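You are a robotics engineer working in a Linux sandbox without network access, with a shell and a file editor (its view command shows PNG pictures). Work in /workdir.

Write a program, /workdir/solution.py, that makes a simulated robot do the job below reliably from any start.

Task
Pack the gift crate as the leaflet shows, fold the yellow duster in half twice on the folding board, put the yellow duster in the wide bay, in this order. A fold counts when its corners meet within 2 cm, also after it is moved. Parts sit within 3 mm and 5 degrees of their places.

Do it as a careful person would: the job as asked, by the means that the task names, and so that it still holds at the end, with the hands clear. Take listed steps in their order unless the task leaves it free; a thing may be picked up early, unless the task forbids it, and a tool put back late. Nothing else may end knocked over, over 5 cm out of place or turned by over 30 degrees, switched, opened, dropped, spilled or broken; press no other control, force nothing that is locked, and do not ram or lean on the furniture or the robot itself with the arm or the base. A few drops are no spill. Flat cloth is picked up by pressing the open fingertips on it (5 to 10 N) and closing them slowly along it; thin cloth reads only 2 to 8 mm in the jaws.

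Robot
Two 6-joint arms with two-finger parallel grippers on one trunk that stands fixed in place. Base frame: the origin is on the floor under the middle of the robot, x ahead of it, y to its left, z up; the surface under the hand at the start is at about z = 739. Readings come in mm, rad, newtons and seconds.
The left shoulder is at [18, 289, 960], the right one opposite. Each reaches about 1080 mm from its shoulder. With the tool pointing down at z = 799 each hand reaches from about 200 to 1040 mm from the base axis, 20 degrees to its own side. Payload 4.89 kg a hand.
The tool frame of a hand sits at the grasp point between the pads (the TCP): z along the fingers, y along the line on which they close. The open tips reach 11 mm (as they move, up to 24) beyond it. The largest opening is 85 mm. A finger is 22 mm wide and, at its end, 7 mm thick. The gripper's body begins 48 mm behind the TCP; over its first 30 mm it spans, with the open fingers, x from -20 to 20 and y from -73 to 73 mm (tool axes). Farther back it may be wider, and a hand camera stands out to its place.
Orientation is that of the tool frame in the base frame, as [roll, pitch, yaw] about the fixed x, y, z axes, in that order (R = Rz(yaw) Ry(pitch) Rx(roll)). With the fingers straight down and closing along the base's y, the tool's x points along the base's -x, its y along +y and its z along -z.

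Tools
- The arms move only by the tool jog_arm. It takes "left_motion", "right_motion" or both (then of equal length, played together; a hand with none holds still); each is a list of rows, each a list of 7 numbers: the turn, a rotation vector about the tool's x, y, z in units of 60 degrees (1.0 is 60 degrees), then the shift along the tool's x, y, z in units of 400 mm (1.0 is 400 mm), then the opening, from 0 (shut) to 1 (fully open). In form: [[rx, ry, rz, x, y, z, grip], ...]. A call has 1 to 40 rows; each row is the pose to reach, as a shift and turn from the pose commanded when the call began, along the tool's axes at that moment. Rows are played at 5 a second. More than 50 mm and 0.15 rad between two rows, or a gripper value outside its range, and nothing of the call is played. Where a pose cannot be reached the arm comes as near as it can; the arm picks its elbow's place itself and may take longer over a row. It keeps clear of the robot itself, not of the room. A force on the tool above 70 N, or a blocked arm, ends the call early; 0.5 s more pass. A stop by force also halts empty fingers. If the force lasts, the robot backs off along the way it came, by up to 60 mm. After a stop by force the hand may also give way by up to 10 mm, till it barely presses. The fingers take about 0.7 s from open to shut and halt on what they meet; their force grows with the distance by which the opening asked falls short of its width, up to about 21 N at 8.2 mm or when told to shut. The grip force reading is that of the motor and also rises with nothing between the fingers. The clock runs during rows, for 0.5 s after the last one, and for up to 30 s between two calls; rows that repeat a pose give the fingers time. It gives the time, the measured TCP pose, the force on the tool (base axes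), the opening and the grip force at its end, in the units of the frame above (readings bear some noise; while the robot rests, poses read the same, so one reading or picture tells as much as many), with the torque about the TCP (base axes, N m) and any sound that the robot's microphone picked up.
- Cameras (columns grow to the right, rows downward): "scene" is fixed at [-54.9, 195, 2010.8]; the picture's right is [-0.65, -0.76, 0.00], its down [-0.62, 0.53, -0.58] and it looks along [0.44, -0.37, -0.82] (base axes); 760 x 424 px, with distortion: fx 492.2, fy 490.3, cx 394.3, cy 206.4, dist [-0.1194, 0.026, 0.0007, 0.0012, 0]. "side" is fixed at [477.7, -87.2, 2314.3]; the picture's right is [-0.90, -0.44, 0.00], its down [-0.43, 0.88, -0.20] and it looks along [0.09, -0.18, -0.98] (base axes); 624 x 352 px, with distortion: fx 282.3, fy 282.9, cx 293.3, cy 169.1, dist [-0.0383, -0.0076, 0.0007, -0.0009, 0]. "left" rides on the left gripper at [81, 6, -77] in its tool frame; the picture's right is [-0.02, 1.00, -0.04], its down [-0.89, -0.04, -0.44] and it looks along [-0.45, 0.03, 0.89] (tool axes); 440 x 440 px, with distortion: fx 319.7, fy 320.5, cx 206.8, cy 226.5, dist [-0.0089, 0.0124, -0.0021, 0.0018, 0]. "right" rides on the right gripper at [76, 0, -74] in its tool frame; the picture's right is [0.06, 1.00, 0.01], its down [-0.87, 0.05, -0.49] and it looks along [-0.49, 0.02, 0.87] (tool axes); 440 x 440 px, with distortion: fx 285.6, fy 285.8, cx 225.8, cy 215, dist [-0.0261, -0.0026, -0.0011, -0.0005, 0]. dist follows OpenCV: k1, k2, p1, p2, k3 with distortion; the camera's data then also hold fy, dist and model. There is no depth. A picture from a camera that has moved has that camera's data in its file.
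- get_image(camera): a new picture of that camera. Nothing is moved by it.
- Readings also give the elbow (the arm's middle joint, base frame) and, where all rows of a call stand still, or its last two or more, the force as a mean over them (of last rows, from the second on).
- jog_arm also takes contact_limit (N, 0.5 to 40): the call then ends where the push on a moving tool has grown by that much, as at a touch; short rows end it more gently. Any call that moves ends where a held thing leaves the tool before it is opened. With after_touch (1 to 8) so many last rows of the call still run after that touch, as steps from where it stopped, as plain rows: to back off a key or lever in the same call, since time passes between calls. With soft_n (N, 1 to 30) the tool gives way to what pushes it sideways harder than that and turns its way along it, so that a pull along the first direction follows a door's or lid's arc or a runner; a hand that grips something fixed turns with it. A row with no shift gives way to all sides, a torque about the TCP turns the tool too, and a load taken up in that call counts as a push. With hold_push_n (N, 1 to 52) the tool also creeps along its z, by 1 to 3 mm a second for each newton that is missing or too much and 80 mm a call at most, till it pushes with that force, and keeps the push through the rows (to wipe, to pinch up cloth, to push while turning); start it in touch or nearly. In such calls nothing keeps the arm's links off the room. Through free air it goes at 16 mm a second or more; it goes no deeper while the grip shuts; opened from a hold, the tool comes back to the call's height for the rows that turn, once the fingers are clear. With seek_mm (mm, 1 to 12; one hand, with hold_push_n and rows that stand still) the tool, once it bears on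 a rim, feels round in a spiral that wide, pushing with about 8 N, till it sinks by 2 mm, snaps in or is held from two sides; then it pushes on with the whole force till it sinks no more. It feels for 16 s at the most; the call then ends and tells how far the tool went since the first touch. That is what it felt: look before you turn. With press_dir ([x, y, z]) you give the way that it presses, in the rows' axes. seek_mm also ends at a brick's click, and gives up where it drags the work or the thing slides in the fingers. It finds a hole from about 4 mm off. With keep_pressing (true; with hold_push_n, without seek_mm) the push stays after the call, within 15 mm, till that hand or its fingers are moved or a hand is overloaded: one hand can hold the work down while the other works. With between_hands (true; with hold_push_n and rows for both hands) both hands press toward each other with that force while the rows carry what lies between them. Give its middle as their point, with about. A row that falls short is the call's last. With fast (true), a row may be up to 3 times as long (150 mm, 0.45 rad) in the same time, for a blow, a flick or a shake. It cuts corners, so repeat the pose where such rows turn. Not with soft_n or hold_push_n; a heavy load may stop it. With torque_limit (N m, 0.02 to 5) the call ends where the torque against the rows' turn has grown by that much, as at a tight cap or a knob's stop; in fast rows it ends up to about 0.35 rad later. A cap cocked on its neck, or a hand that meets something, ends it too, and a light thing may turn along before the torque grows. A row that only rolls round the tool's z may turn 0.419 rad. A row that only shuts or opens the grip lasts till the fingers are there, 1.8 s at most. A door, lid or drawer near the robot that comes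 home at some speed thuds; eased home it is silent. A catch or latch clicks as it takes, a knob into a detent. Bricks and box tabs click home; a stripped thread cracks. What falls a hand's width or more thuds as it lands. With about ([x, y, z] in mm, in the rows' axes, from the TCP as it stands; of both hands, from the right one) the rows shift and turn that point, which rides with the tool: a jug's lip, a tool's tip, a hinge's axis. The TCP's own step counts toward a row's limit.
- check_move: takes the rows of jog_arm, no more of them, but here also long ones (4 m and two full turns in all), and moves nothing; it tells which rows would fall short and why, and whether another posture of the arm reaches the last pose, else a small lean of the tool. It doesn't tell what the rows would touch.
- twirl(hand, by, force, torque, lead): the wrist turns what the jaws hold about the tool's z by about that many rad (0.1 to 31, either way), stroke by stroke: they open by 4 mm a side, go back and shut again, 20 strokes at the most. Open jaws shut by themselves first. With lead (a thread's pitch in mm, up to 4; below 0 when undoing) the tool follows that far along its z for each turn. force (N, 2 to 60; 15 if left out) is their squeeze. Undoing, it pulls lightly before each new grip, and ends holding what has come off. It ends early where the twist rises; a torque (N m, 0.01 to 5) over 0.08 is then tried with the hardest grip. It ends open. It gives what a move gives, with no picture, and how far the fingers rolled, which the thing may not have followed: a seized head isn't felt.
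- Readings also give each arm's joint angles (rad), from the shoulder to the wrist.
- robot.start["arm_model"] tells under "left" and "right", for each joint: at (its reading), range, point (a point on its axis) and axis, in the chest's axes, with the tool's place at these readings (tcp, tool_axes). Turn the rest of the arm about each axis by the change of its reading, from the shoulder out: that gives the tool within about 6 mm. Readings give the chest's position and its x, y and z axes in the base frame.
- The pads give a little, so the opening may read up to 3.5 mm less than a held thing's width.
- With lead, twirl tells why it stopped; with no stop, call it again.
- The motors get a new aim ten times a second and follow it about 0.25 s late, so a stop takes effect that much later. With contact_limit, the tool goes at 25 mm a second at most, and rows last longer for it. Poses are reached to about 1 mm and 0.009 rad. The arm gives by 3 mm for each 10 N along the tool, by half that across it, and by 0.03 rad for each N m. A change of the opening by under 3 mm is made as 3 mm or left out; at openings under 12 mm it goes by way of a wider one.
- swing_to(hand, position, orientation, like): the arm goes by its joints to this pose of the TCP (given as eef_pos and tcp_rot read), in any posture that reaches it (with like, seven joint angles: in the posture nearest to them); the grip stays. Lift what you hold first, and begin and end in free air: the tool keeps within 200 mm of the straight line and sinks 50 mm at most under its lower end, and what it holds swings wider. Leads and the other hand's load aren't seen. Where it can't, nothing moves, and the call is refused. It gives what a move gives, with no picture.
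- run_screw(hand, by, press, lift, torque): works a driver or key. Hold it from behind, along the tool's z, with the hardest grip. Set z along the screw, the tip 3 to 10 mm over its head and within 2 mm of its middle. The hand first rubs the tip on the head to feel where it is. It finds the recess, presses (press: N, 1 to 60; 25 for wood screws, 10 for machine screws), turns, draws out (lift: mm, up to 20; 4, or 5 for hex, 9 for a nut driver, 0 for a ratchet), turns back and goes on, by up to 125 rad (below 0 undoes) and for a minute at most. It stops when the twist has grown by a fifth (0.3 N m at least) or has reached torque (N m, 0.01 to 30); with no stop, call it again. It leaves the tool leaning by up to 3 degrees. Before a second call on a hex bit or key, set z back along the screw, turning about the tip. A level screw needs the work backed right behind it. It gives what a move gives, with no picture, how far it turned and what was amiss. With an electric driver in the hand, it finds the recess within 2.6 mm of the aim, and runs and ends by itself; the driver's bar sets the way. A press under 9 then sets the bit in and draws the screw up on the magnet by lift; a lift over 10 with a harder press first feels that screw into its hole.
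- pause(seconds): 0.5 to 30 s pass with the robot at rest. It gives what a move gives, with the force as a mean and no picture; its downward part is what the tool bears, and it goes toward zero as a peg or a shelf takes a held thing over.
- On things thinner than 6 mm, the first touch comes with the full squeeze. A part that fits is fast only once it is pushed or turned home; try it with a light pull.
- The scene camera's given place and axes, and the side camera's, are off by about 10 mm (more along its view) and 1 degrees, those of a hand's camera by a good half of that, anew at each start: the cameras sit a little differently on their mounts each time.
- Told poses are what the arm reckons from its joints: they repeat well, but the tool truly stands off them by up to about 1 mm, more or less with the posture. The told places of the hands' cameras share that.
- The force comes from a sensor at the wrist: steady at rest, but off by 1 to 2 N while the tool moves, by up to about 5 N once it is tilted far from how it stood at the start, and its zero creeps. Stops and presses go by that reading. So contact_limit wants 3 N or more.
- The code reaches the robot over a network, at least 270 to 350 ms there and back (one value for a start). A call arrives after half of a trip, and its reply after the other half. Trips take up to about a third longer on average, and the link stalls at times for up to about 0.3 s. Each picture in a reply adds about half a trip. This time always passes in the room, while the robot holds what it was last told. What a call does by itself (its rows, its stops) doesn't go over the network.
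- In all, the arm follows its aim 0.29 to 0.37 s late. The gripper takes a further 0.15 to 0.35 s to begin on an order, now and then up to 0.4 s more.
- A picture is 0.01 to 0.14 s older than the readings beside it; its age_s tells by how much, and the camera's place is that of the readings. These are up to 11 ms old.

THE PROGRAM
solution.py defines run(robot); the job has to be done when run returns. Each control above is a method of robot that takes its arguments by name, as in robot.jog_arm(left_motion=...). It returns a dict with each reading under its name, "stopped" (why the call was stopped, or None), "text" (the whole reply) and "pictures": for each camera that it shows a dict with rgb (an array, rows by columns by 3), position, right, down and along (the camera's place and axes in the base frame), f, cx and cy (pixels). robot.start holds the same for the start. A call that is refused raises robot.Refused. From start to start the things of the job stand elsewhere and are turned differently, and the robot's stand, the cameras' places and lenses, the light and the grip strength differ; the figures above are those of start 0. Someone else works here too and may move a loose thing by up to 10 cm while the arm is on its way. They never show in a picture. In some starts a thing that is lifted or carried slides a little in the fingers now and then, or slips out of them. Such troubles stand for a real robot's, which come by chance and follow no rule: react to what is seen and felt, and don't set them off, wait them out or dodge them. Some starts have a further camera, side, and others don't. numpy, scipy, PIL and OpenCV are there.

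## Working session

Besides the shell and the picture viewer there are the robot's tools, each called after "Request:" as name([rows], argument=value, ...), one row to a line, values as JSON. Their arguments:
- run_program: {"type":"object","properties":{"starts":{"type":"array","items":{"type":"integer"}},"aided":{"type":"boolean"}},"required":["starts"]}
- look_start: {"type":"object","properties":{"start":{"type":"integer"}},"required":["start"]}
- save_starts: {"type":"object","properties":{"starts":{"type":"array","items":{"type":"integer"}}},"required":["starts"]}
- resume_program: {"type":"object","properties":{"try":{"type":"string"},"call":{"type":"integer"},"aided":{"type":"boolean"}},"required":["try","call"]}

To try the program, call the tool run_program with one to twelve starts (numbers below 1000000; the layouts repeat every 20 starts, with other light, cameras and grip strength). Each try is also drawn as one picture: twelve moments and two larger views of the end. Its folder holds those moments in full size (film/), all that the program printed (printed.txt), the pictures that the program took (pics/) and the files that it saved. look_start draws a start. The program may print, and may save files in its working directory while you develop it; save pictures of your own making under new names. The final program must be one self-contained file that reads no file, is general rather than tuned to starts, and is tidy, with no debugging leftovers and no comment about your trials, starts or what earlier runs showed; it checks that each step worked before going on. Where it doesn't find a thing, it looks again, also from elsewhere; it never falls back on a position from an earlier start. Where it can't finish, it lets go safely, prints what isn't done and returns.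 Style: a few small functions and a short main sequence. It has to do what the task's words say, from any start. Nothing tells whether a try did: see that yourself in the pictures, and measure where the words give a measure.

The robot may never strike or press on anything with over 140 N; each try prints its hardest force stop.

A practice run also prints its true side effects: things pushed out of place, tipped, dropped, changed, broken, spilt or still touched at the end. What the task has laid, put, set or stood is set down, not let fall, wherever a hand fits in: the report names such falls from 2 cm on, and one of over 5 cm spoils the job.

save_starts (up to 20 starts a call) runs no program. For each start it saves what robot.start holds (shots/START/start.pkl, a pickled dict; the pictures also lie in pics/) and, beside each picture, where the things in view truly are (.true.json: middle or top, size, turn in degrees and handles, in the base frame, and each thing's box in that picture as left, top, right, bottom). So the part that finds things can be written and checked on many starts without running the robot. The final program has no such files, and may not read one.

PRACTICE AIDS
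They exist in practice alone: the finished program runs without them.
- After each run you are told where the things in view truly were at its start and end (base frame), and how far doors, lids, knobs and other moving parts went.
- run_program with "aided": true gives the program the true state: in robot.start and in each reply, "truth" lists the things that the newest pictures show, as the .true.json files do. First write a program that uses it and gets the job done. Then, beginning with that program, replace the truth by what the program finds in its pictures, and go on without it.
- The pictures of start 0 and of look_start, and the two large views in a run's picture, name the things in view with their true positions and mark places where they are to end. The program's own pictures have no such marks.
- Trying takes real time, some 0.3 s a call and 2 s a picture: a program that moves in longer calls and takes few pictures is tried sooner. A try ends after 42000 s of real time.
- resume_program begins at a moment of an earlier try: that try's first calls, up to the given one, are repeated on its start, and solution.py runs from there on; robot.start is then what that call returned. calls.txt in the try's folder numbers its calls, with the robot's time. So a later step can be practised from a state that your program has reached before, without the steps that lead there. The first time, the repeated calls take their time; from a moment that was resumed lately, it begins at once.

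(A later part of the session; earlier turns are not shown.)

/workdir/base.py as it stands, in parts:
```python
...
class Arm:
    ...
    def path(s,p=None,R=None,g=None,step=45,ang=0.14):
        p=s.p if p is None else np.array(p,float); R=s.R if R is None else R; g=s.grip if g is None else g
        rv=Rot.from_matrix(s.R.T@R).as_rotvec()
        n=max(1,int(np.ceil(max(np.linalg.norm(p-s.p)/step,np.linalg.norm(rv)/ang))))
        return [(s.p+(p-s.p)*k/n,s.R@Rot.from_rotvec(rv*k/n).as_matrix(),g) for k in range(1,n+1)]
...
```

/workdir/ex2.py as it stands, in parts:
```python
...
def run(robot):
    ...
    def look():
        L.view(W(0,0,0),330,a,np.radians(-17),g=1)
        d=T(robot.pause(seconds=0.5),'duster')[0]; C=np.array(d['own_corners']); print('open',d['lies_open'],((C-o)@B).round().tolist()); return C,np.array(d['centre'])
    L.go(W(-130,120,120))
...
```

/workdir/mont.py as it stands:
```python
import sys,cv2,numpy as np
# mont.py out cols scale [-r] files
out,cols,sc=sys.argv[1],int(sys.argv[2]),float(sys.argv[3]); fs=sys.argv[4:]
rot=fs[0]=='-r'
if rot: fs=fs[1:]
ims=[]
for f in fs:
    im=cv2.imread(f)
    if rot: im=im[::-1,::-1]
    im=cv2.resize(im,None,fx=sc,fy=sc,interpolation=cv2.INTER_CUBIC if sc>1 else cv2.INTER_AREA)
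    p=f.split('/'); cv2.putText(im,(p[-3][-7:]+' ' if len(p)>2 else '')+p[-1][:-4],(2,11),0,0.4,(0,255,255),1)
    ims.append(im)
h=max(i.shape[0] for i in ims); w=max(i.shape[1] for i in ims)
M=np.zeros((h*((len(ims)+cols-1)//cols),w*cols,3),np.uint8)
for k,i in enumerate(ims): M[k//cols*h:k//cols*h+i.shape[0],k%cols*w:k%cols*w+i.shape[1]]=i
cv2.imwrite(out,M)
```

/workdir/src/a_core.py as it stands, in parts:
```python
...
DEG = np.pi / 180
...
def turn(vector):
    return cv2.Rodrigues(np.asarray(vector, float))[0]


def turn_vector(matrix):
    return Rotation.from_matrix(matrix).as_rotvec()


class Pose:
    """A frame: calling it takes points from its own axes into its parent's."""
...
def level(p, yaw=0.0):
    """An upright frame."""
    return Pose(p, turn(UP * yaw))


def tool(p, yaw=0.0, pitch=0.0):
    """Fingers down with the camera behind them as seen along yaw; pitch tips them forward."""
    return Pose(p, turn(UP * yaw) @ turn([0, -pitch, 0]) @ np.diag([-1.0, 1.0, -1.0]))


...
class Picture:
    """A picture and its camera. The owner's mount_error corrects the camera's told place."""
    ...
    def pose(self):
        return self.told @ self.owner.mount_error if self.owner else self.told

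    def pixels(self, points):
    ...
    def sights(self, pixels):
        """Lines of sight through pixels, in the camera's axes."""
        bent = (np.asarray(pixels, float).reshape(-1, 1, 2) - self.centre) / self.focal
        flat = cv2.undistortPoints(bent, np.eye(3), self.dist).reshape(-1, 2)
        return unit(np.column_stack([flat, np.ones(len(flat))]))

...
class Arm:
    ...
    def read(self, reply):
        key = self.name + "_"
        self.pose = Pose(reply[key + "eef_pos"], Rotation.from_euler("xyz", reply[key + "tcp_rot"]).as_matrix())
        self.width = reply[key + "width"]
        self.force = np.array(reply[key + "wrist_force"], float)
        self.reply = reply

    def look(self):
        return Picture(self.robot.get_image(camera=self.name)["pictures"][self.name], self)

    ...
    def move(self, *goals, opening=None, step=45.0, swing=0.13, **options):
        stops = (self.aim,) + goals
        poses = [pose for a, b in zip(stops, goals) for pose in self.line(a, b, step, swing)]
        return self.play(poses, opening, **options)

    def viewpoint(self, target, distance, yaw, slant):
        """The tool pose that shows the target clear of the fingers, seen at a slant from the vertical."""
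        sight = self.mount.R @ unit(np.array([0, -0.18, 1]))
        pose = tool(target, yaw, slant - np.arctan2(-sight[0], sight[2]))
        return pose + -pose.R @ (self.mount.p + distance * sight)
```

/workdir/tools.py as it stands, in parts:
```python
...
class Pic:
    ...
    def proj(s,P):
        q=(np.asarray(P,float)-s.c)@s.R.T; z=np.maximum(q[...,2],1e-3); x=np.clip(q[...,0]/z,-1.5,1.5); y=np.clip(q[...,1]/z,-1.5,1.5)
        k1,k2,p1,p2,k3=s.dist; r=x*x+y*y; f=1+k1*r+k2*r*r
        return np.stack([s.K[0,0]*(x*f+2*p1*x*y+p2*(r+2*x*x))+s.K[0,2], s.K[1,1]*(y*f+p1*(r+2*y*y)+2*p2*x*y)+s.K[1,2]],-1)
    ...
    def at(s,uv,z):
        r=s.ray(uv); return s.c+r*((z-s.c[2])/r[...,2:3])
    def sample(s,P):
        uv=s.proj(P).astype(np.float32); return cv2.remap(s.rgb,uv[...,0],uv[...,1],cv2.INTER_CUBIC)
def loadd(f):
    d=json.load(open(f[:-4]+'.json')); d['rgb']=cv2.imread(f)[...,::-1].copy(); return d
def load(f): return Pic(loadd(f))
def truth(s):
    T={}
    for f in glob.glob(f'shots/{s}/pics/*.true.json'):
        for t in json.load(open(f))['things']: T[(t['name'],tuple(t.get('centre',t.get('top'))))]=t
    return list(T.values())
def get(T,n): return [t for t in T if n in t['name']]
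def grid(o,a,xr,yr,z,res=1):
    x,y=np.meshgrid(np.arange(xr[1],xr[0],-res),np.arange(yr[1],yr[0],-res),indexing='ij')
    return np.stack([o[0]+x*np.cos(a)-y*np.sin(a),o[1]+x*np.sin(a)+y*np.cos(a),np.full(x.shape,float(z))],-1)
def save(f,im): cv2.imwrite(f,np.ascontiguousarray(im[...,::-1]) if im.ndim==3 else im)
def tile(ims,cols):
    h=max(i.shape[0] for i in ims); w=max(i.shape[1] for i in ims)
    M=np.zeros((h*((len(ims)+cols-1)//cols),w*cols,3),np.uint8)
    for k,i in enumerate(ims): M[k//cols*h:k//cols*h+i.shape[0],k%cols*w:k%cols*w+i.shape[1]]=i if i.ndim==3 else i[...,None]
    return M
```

View /workdir/v/a.png

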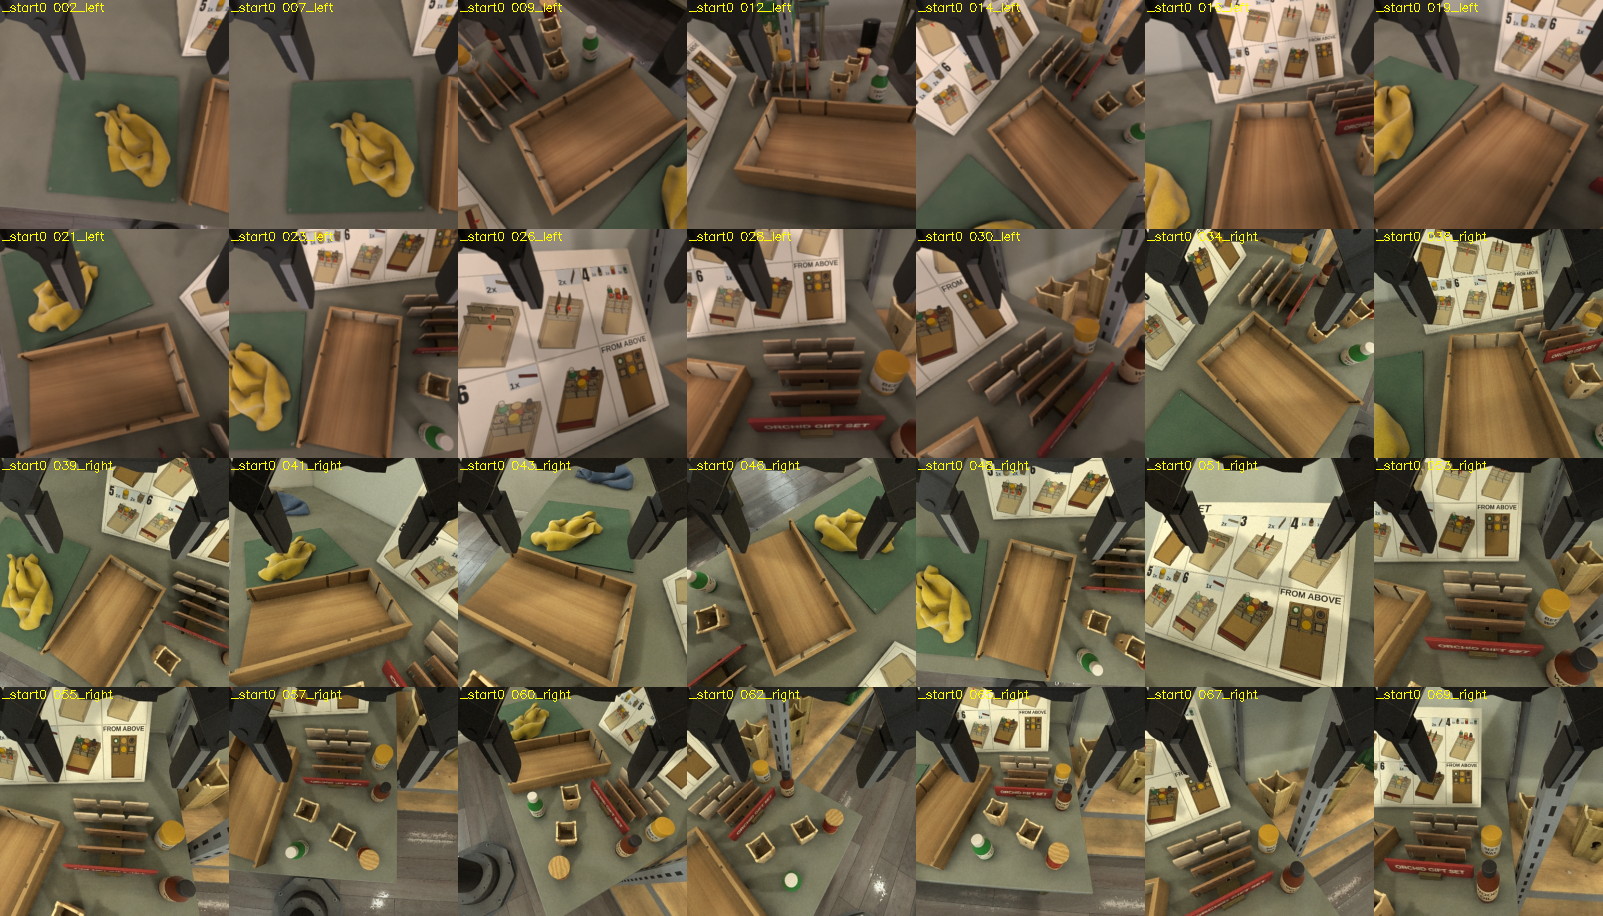

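```bash
cd /workdir; cat > dev.py <<'E'
import glob,json,pickle,sys,time
from tools import loadd,save,tile,get,grid
def use(*names):
    return '\n'.join(open(f).read() for n in names for f in glob.glob(f'/workdir/src/{n}*.py'))
class Owner:
    def __init__(s,name,Pose,np): s.name=name; s.mount_error=Pose(np.zeros(3))
def surveys():
    return {int(d.split('start')[1].split('/')[0]):d.rsplit('/',1)[0] for d in sorted(glob.glob('/workdir/runs/*/survey.json'))}
def survey(s,G,calibrated=True):
    import numpy as np,os
    d=surveys()[s]; J=json.load(open(d+'/survey.json'))
    class Rb: start=pickle.load(open(f'/workdir/shots/{s}/start.pkl','rb'))
    arms={n:G['Arm'](Rb,n) for n in('left','right')}
    fs=[f for f in sorted(glob.glob(d+'/pics/*.png')) if '/000_' not in f]; pics=[]
    for f,tag in zip(fs,J['log']):
        n=f.split('_')[-1][:-4]; p=G['Picture'](loadd(f),arms[n]); p.tag=tag; p.arm=n; p.file=f; pics.append(p)
    c=f'/workdir/cal/{s}.pkl'
    if calibrated and os.path.exists(c):
        for n,(p,R) in pickle.load(open(c,'rb')).items(): arms[n].mount_error=G['Pose'](p,R)
    T=J['truth']; b=get(T,'folding')[0]
    return arms,pics,T,G['level'](np.add(b['top'],[0,0,-5]),np.radians(b['yaw']+90))
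E
mkdir -p cal; cat > src/b_calib.py <<'E'


# ---------------------------------------------------------------- hand-eye calibration

def features(picture):
    grey = cv2.cvtColor(picture.rgb, cv2.COLOR_RGB2GRAY)
    grey = np.uint8(255 * (grey / 255) ** 0.7)
    sift = cv2.SIFT_create(1500, 3, 0.008, 8, 1.6, True)
    points, marks = sift.detectAndCompute(grey, None)
    return picture.sights([p.pt for p in points]), np.sqrt(marks / marks.sum(1, keepdims=True))


def ray_gap(origin_a, ray_a, origin_b, ray_b):
    """How far two rays pass each other, and how far along each of them."""
    normal = np.cross(ray_a, ray_b)
    square = np.maximum((normal ** 2).sum(-1), 1e-9)
    between = origin_b - origin_a
    return ((between * normal).sum(-1) / np.sqrt(square),
            (np.cross(between, ray_b) * normal).sum(-1) / square,
            (np.cross(between, ray_a) * normal).sum(-1) / square)


def matched_sights(a, b, found):
    (sights_a, marks_a), (sights_b, marks_b) = found[a], found[b]
    alike = marks_a @ marks_b.T
    i = np.arange(len(alike))
    j = alike.argmax(1)
    second = np.partition(alike, -2, axis=1)[:, -2]
    gap, far_a, far_b = ray_gap(a.pose.p, sights_a @ a.pose.R.T, b.pose.p, sights_b[j] @ b.pose.R.T)
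    good = (alike.argmax(0)[j] == i) & (1 - alike[i, j] < 0.75 * (1 - second)) & (np.abs(gap) < 25)
    good &= (np.minimum(far_a, far_b) > 160) & (np.maximum(far_a, far_b) < 800)
    return sights_a[good], sights_b[j[good]], np.hypot(far_a, far_b)[good]


def calibrate(arms, pictures):
    """Correct the cameras' mounts so that lines of sight to the same features meet."""
    found = {picture: features(picture) for picture in pictures}
    pairs = [(a, b, *matched_sights(a, b, found)) for a, b in itertools.combinations(pictures, 2)
             if np.linalg.norm(a.told.p - b.told.p) > 60]
    pairs = [pair for pair in pairs if len(pair[2]) >= 8]

    def gaps(x):
        for arm, error in zip(arms, x.reshape(-1, 6)):
            arm.mount_error = Pose(error[:3], turn(error[3:] / 500))
        poses = {picture: picture.pose for picture in pictures}
        return np.concatenate([ray_gap(poses[a].p, sa @ poses[a].R.T, poses[b].p, sb @ poses[b].R.T)[0] * 400 / far
                               for a, b, sa, sb, far in pairs] + [x / 10])

    x = np.zeros(6 * len(arms))
    for spread in (5, 2, 0.7):
        x = least_squares(gaps, x, loss="cauchy", f_scale=spread, max_nfev=25).x
    return np.abs(gaps(x))
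E
cat > t_cal.py <<'E'
from dev import *
exec(use('a_','b_'))
for s in map(int,sys.argv[1:]):
    arms,pics,T,table=survey(s,globals(),False); A=list(arms.values())
    def show(tag,g): print(s,tag,len(g),(g<1).sum(),round(np.median(g),2),*[np.r_[a.mount.R@a.mount_error.p,turn_vector(a.mount_error.R)/DEG] for a in A])
    def reset():
        for a in A: a.mount_error=Pose(np.zeros(3))
    for tag,sub in (('cal ',[p for p in pics if p.tag in('cal','crate')]),('even',pics[::2]),('odd ',pics[1::2]),('all ',pics)):
        reset(); t=time.time(); show(tag,calibrate(A,sub))
    print(time.time()-t)
    pickle.dump({a.name:(a.mount_error.p,a.mount_error.R) for a in A},open(f'cal/{s}.pkl','wb'))
    reset()
    for a in A: g=calibrate([a],[p for p in pics if p.owner is a])
    show('solo',g)
E
python3 t_cal.py 0 1 2 9
```

```text
0 cal  3995 2526 0.51 [-3.77  8.28 -0.99 -0.08 -0.07 -0.3 ] [-3.65 -0.48 -2.76  0.61  0.35 -0.1 ]
0 even 2966 2106 0.39 [-3.94  7.73 -2.95  0.02  0.   -0.31] [-3.05 -0.79 -4.57  0.61  0.37 -0.14]
0 odd  2469 1722 0.38 [-3.55  8.34 -2.74 -0.16 -0.06 -0.25] [-2.86 -0.86 -5.13  0.55  0.42 -0.07]
0 all  11234 7656 0.42 [-3.63  8.39 -2.84 -0.08 -0.08 -0.26] [-2.76 -1.03 -4.77  0.56  0.42 -0.08]
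6.638861656188965
0 solo 4159 2624 0.5 [-3.24  8.32 -2.04 -0.11 -0.08 -0.24] [-2.94 -0.87 -4.95  0.55  0.42 -0.09]
1 cal  6079 4562 0.35 [-9.4  -0.22  6.79 -0.19 -0.08 -0.15] [-1.45 -4.24  7.58  0.05  0.32  0.38]
1 even 5186 3971 0.32 [-9.66 -0.32  7.55 -0.17 -0.06 -0.25] [-1.68 -4.65  8.2   0.05  0.39  0.28]
1 odd  2720 1928 0.43 [-9.04 -0.12  6.65 -0.19 -0.02 -0.25] [-2.12 -4.43  7.23  0.13  0.42  0.3 ]
1 all  17020 12573 0.37 [-9.09 -0.39  7.22 -0.22 -0.05 -0.21] [-1.75 -4.6   7.78  0.07  0.39  0.33]
6.573041677474976
1 solo 6397 4412 0.43 [-9.38 -0.44  6.79 -0.2  -0.04 -0.2 ] [-1.65 -4.56  8.01  0.05  0.38  0.32]
2 cal  4536 3010 0.47 [-1.24 -0.94  0.72 -0.13  0.21 -0.38] [-3.04 -4.74  7.3  -0.04  0.49 -0.35]
2 even 3237 2218 0.43 [-1.53 -0.88 -1.24 -0.01  0.22 -0.39] [-2.79 -5.35  5.81 -0.03  0.58 -0.34]
2 odd  3752 2708 0.39 [-0.38 -1.72  0.06 -0.17  0.28 -0.36] [-3.16 -5.53  6.08  0.03  0.55 -0.31]
2 all  15112 10581 0.43 [-0.77 -1.23 -0.64 -0.14  0.25 -0.37] [-2.93 -5.41  5.72 -0.01  0.56 -0.31]
6.962147951126099
2 solo 6368 4629 0.39 [-0.91 -1.49 -0.9  -0.11  0.28 -0.37] [-2.85 -5.36  5.78 -0.01  0.56 -0.3 ]
9 cal  3341 2112 0.51 [-0.46  0.15 -2.44 -0.12 -0.06  0.12] [-2.88 -4.71 10.72  0.21  0.11 -0.03]
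9 even 3568 2556 0.33 [ 0.63 -0.32 -3.51 -0.25  0.07 -0.07] [-1.35 -5.    9.26  0.07  0.21 -0.18]
9 odd  2111 1437 0.43 [ 0.65 -0.23 -3.63 -0.18  0.04 -0.06] [-1.92 -5.44  9.62  0.14  0.22 -0.19]
9 all  12417 8686 0.39 [ 0.72 -0.3  -3.5  -0.23  0.04 -0.04] [-1.8  -5.19  9.53  0.12  0.2  -0.19]
5.9331676959991455
9 solo 4250 2980 0.38 [ 0.91  0.01 -3.58 -0.25  0.02 -0.06] [-1.58 -5.5   9.92  0.1   0.19 -0.16]
```

```bash
cd /workdir
cat > ex4.py <<'E'

def T(r,n): return [t for t in r['truth'] if n in t['name']]
def run(robot):
    np.set_printoptions(precision=2,suppress=True)
    L=Arm(robot,'left'); R=Arm(robot,'right')
    crate=level([634,-38,739],-17*DEG)
    R.move(tool([350,-450,1060]))
    def view(arm,t,d,y,s):
        p=arm.viewpoint(t,d,y*DEG,s*DEG); print(arm.move(p),p.p,arm.pose.p-p.p,turn_vector(p.R.T@arm.pose.R)/DEG); arm.look()
    L.move(tool(crate([50,0,150])))
    for t,y,s in (([85,84,47],-17,0),([30,-84,47],-17,0),([146,27,47],-107,0),([-143,84,47],-17,0),([60,84,47],73,25),([146,0,47],-17,25)):
        view(L,crate(t),115,y,s)
    # closed-loop settling
    goal=L.aim+[3,2,-1]; L.move(goal)
    for k in range(3):
        print('err',L.pose.p-goal.p,turn_vector(goal.R.T@L.pose.R)/DEG); L.read(robot.pause(seconds=0.5)); print('   ',L.pose.p-goal.p,turn_vector(goal.R.T@L.pose.R)/DEG)
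        L.aim=L.pose; L.move(goal)
    L.move(L.aim+[0,0,100])
    L.move(L.viewpoint([600,-50,880],200,-90*DEG,70*DEG))
    show=Pose([600,-50,900],np.eye(3))
    for c,yaw,w,z in (([695,-268],84,24,787),([762,-275],84,24,787),([501,-171],0,60,830),([476,-328],0,65,807),([588,-196],-24,65,806),([625,-371],0,55,830),([718,-384],-30,65,803)):
        pitch=-28 if yaw==84 else 35 if c[0]>600 else 0
        g=tool([*c,z-(5 if pitch else 0)],yaw*DEG,pitch*DEG); g=g+-15*g.R[:,2]*[1,1,0]
        if c[0]==625: g=tool([618,-364,826],-45*DEG,35*DEG)
        if c[0]==718: g=tool([710,-377,800],-40*DEG,40*DEG)
        print(R.move(g+[0,0,130],opening=w),R.move(g+[0,0,40]),R.move(g,step=5,contact_limit=8)); R.move(R.aim,opening=0); print('width',R.width,R.force)
        R.move(g+[0,0,130],step=15); R.look()
        R.move(tool([600,-50,900],0,pitch*DEG)); L.look()
        R.move(g+[0,0,130]); R.move(g+[0,0,25],step=20); print(R.move(g,step=3,contact_limit=6),R.pose.p-g.p); R.move(R.aim,opening=w); R.move(g+[0,0,130])
E
cat src/a_core.py ex4.py > solution.py
```

```text
(no output)
```

Request:
run_program(starts=[0], aided=true)

```text
start 0: the program ran to its end; ended at 212 s after 114 calls; force stops 0; side effects: none; picture: runs/005_start0/film.png
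truly, at the start (base frame, mm): long pale divider middle [762.0, -275.0, 763.0], turned -96.0 degrees; short dark divider middle [695.0, -268.0, 763.0], turned -96.0 degrees; long pale divider middle [797.0, -271.0, 763.0], turned -97.0 degrees; short dark divider middle [727.0, -279.0, 763.0], turned -98.0 degrees; name board middle [661.0, -264.0, 763.0], turned -96.0 degrees; feed bottle middle [501.0, -171.0, 782.0], turned 104.0 degrees; twine spool middle [476.0, -328.0, 770.0], turned -69.0 degrees; oil bottle middle [625.0, -371.0, 782.0], turned 167.0 degrees; seedling pot middle [588.0, -196.0, 770.0], turned 156.0 degrees; wax jar middle [718.0, -384.0, 769.0], turned -3.0 degrees; seedling pot middle [526.0, -274.0, 770.0], turned 149.0 degrees; yellow duster middle [656.0, 206.0, 759.0], its own corners [[726.0, 296.0, 768.0], [745.0, 225.0, 744.0], [578.0, 151.0, 744.0], [647.0, 267.0, 749.0]], 32% lying open; folding board top [682.0, 247.0, 744.0], turned -96.0 degrees; wide bay top [579.0, -21.0, 744.0], turned -107.0 degrees; gift crate middle [634.0, -38.0, 762.0], turned -107.0 degrees
truly, at the end (base frame, mm): long pale divider middle [762.0, -275.0, 763.0], turned -96.0 degrees; short dark divider middle [696.0, -268.0, 763.0], turned -96.0 degrees; long pale divider middle [797.0, -271.0, 763.0], turned -97.0 degrees; short dark divider middle [727.0, -279.0, 763.0], turned -98.0 degrees; name board middle [661.0, -264.0, 763.0], turned -96.0 degrees; feed bottle middle [500.0, -171.0, 782.0], turned 104.0 degrees; twine spool middle [476.0, -329.0, 770.0], turned -69.0 degrees; oil bottle middle [626.0, -373.0, 782.0], turned 168.0 degrees; seedling pot middle [588.0, -196.0, 770.0], turned 156.0 degrees; wax jar middle [717.0, -385.0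, 769.0], turned -3.0 degrees; seedling pot middle [526.0, -274.0, 770.0], turned 149.0 degrees; yellow duster middle [656.0, 206.0, 759.0], its own corners [[726.0, 296.0, 768.0], [745.0, 225.0, 744.0], [578.0, 151.0, 744.0], [647.0, 267.0, 749.0]], 32% lying open; folding board top [682.0, 247.0, 744.0], turned -96.0 degrees; wide bay top [579.0, -21.0, 744.0], turned -107.0 degrees; gift crate middle [634.0, -38.0, 762.0], turned -107.0 degrees; wooden pot middle [889.0, -548.0, 691.0], turned -85.0 degrees
None [790.14  -9.93 804.69] [-0.14 -1.17  0.71] [ 0.02 -0.11 -0.17]
None [ 688.43 -154.51  804.69] [-0.43  0.01  0.01] [ 0.02 -0.05 -0.17]
None [ 754.1  -105.16  804.69] [-0.6  -0.54  0.11] [-0.12 -0.11  0.11]
None [572.1   56.73 804.69] [-0.5  -0.43 -0.09] [ 0.14  0.01 -0.17]
None [739.5   62.5  826.65] [-0.1  -0.3  -0.45] [-0.23  0.08  0.2 ]
None [ 811.34 -104.25  826.65] [-0.44 -0.45  0.05] [0.12 0.09 0.16]
err [-0.64 -0.35  0.15] [0.11 0.09 0.11]
    [-0.74 -0.45  0.25] [0.11 0.09 0.11]
err [0.16 0.25 0.15] [0.11 0.09 0.11]
    [0.16 0.15 0.25] [0.11 0.09 0.11]
err [-0.24 -0.15 -0.85] [-0.25 -0.14 -0.29]
    [-0.14 -0.05 -0.65] [-0.25 -0.14 -0.29]
None None None
width 4.8 [-0.4 -0.4  0.1]
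None [ 0.46 -0.3   0.4 ]
None None None
width 4.8 [-0.3 -0.3  0.3]
None [ 0.26 -0.3   0.2 ]
None None None
width 22.0 [ 0.2 -0.3  1. ]
None [0.  0.  0.1]
None None None
width 41.2 [ 0.1 -0.3  0.4]
None [0.  0.  0.5]
None None None
width 43.5 [-0.1  0.5  3.2]
stopped in row 9 (right hand): the force on the tool changed by as much as was asked; the commanded pose now lies on the row's line, as far along as the tool got [0.6 0.4 0.4]
None None None
width 22.0 [0.  0.3 2.9]
None [-0.1 -1.   1. ]
None None None
width 43.5 [-0.3  0.1  0.9]
None [-0.3 -0.8  0.6]
```

```bash
cd /workdir; D=$(ls -d runs/* | tail -1); head -14 $D/printed.txt; python3 mont.py v/a.png 5 0.72 -r $(ls $D/pics/*.png | tail -n +5)
```

```text
None [790.14  -9.93 804.69] [-0.14 -1.17  0.71] [ 0.02 -0.11 -0.17]
None [ 688.43 -154.51  804.69] [-0.43  0.01  0.01] [ 0.02 -0.05 -0.17]
None [ 754.1  -105.16  804.69] [-0.6  -0.54  0.11] [-0.12 -0.11  0.11]
None [572.1   56.73 804.69] [-0.5  -0.43 -0.09] [ 0.14  0.01 -0.17]
None [739.5   62.5  826.65] [-0.1  -0.3  -0.45] [-0.23  0.08  0.2 ]
None [ 811.34 -104.25  826.65] [-0.44 -0.45  0.05] [0.12 0.09 0.16]
err [-0.64 -0.35  0.15] [0.11 0.09 0.11]
    [-0.74 -0.45  0.25] [0.11 0.09 0.11]
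err [0.16 0.25 0.15] [0.11 0.09 0.11]
    [0.16 0.15 0.25] [0.11 0.09 0.11]
err [-0.24 -0.15 -0.85] [-0.25 -0.14 -0.29]
    [-0.14 -0.05 -0.65] [-0.25 -0.14 -0.29]
None None None
width 4.8 [-0.4 -0.4  0.1]
```

View /workdir/v/a.png

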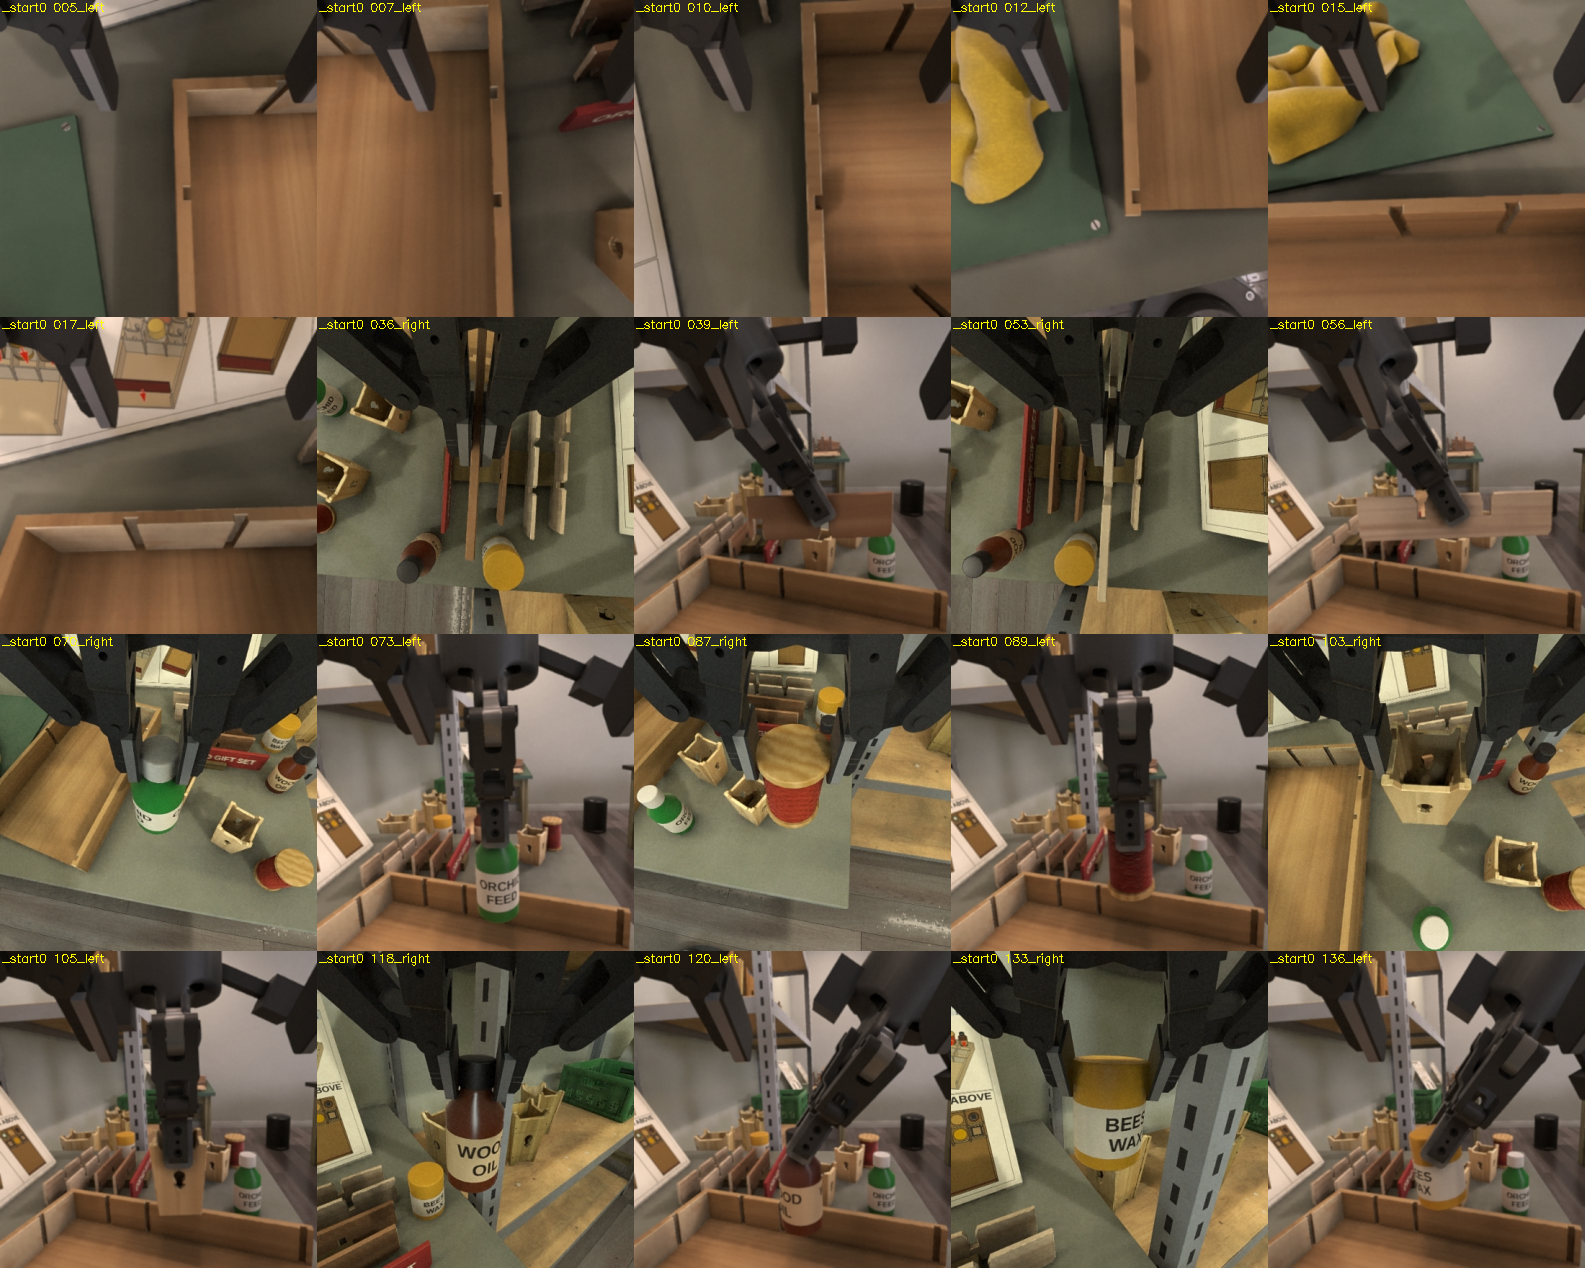

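```bash
cd /workdir; cat > t_m.py <<'E'
from dev import *
exec(use('a_','b_'))
arms,pics,T,table=survey(0,globals())
P=lambda n,a='left':Picture(loadd(f'runs/005_start0/pics/{n:03d}_{a}.png'),arms[a])
crate=level([634,-38,739],-17*DEG)
def rect(p,F,u,v,res,tick=10):
    U,V=np.meshgrid(np.arange(u[0],u[1],res),np.arange(v[1],v[0],-res))
    uv=p.pixels(F(U,V)).astype(np.float32); im=cv2.remap(p.rgb,uv,None,cv2.INTER_CUBIC); im=np.uint8(255*np.clip(im/200,0,1)**.7)
    for a in range(int(np.ceil(u[0]/tick))*tick,u[1],tick):
        cv2.putText(im,str(a),(int((a-u[0])/res)-8,10),0,.33,(0,255,255))
        for b in range(int(np.ceil(v[0]/tick))*tick,v[1],tick):
            cv2.circle(im,(round((a-u[0])/res),round((v[1]-b)/res)),1,(0,255,255),-1); cv2.putText(im,str(b),(0,int((v[1]-b)/res)+3),0,.33,(0,255,0))
    return im
top=lambda U,V:crate(np.stack([U,V,U*0+46.5],-1))
side=lambda U,V:np.stack([600-U,U*0-50,900+V],-1)
r1=[rect(P(5),top,(75,160),(70,96),.15),rect(P(7),top,(20,105),(-96,-70),.15),rect(P(12),top,(-160,-110),(70,96),.15)]
r2=[rect(P(10),lambda U,V:top(V,-U),(-45,45),(134,160),.15),rect(P(15),lambda U,V:crate(np.stack([U,U*0+80,V],-1)),(20,105),(26,52),.15)]
r3=[rect(P(39),side,(-70,85),(-50,5),.22),rect(P(56),side,(-85,100),(-50,5),.22)]
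r4=[rect(P(n),side,(-40,30),(-100,5),.23) for n in (73,89,105,120,136)]
rows=[np.hstack(r) for r in (r1,r2,r3,r4)]; w=max(r.shape[1] for r in rows)
save('v/a.png',np.vstack([np.pad(r,((0,3),(0,w-r.shape[1]),(0,0))) for r in rows]))
E
python3 t_m.py
```

```text
(no output)
```

View /workdir/v/a.png

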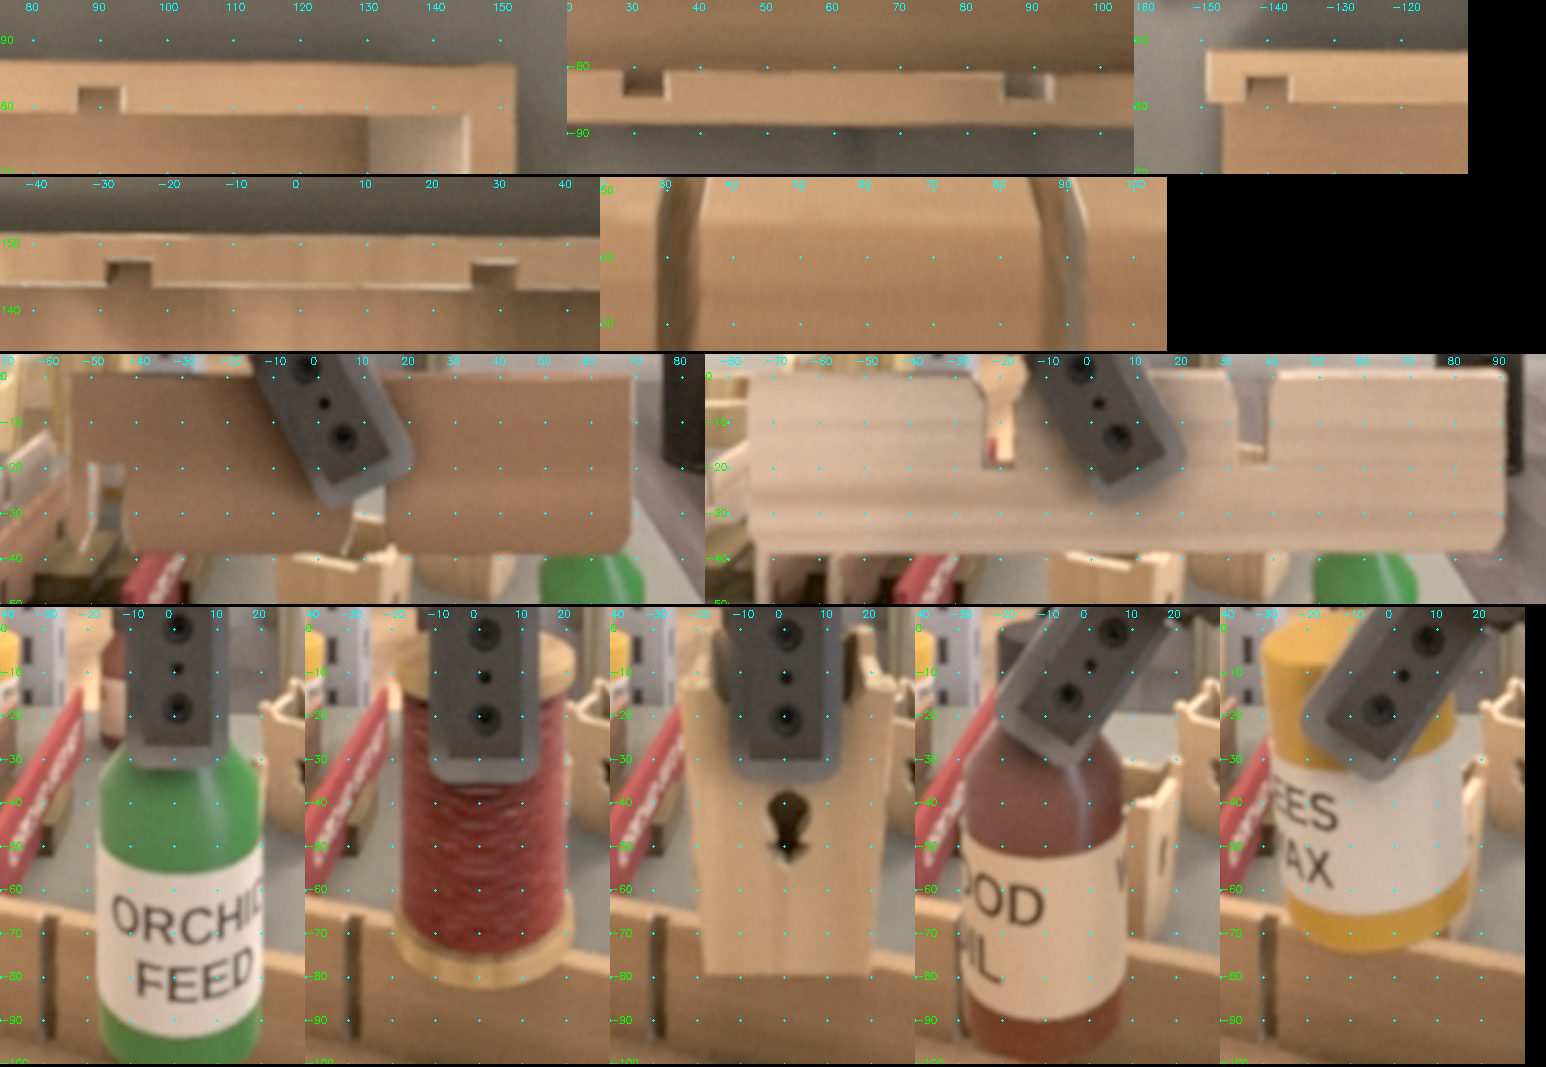

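```bash
cd /workdir
cat src/a_core.py ex3.py > solution.py
```

```text
(no output)
```

Request:
save_starts(starts=[20,21,27,40])

```text
shots/20: start.pkl, pics/000_scene.true.json, pics/000_right.true.json, pics/000_left.true.json, pics/000_side.true.json
shots/21: start.pkl, pics/000_scene.true.json, pics/000_right.true.json, pics/000_left.true.json, pics/000_side.true.json
shots/27: start.pkl, pics/000_scene.true.json, pics/000_right.true.json, pics/000_left.true.json, pics/000_side.true.json
shots/40: start.pkl, pics/000_scene.true.json, pics/000_right.true.json, pics/000_left.true.json, pics/000_side.true.json
```

```bash
cd /workdir; python3 - <<'E'
from tools import *
for s in (0,20,40,1,21,7,27):
    T=truth(s); print(s,[(t['name'][:6],t.get('centre',t.get('top')),t.get('yaw'),t.get('size',[0])[0]) for n in('crate','feed','name','duster','folding') for t in get(T,n)])
E
```

```text
0 [('gift c', [634.0, -38.0, 762.0], -107.0, 176.0), ('feed b', [501.0, -171.0, 782.0], 104.0, 37.0), ('name b', [661.0, -264.0, 763.0], -96.0, 165.0), ('yellow', [656.0, 206.0, 759.0], None, 0), ('foldin', [682.0, 247.0, 744.0], -96.0, 320.0)]
20 [('gift c', [634.0, -38.0, 762.0], -107.0, 176.0), ('feed b', [501.0, -171.0, 782.0], 104.0, 37.0), ('name b', [661.0, -264.0, 763.0], -96.0, 165.0), ('yellow', [656.0, 206.0, 759.0], None, 0), ('foldin', [682.0, 246.0, 744.0], -96.0, 320.0)]
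40 [('gift c', [634.0, -38.0, 762.0], -107.0, 176.0), ('feed b', [501.0, -171.0, 782.0], 104.0, 37.0), ('name b', [661.0, -264.0, 763.0], -96.0, 165.0), ('yellow', [656.0, 206.0, 759.0], None, 0), ('foldin', [682.0, 246.0, 744.0], -96.0, 320.0)]
1 [('gift c', [646.0, -96.0, 757.0], -96.0, 184.0), ('feed b', [448.0, -367.0, 778.0], 140.0, 39.0), ('name b', [765.0, -360.0, 758.0], 85.0, 173.0), ('yellow', [664.0, 200.0, 754.0], None, 0), ('foldin', [681.0, 175.0, 737.0], -96.0, 320.0)]
21 [('gift c', [646.0, -96.0, 757.0], -96.0, 184.0), ('feed b', [448.0, -367.0, 778.0], 140.0, 39.0), ('name b', [765.0, -360.0, 758.0], 85.0, 173.0), ('yellow', [664.0, 200.0, 754.0], None, 0), ('foldin', [681.0, 175.0, 737.0], -96.0, 320.0)]
7 [('gift c', [633.0, -112.0, 765.0], -103.0, 181.0), ('feed b', [655.0, -491.0, 786.0], 158.0, 38.0), ('name b', [630.0, -359.0, 766.0], -102.0, 170.0), ('yellow', [725.0, 117.0, 763.0], None, 0), ('foldin', [702.0, 147.0, 746.0], -102.0, 320.0)]
27 [('gift c', [633.0, -112.0, 765.0], -103.0, 181.0), ('feed b', [655.0, -491.0, 786.0], 158.0, 38.0), ('name b', [630.0, -359.0, 766.0], -102.0, 170.0), ('yellow', [725.0, 117.0, 763.0], None, 0), ('foldin', [702.0, 147.0, 746.0], -102.0, 320.0)]
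```

```bash
cd /workdir; python3 - <<'E'
from tools import *
ims=[]
for s in range(20):
    T=truth(s); d=get(T,'duster')[0]; p=load(f'shots/{s}/pics/000_left.png'); o=np.array(d['centre'])
    im=p.sample(grid(o,0,(-150,150),(-150,150),o[2]-5,1)); im=np.uint8(np.clip(im*(235/np.percentile(im[...,0],99)),0,255))
    for k,c in enumerate(d['own_corners']):
        q=p.at(p.proj(c),o[2]-5)-o; u=(int(150-q[1]),int(150-q[0])); cv2.circle(im,u,2,(255,0,0),-1); cv2.putText(im,str(k),(u[0]+5,u[1]),0,.4,(0,0,255))
    cv2.putText(im,str(s),(2,12),0,.5,(255,255,255)); ims.append(im)
save('v/a.png',tile(ims,5))
E
```

```text
(no output)
```

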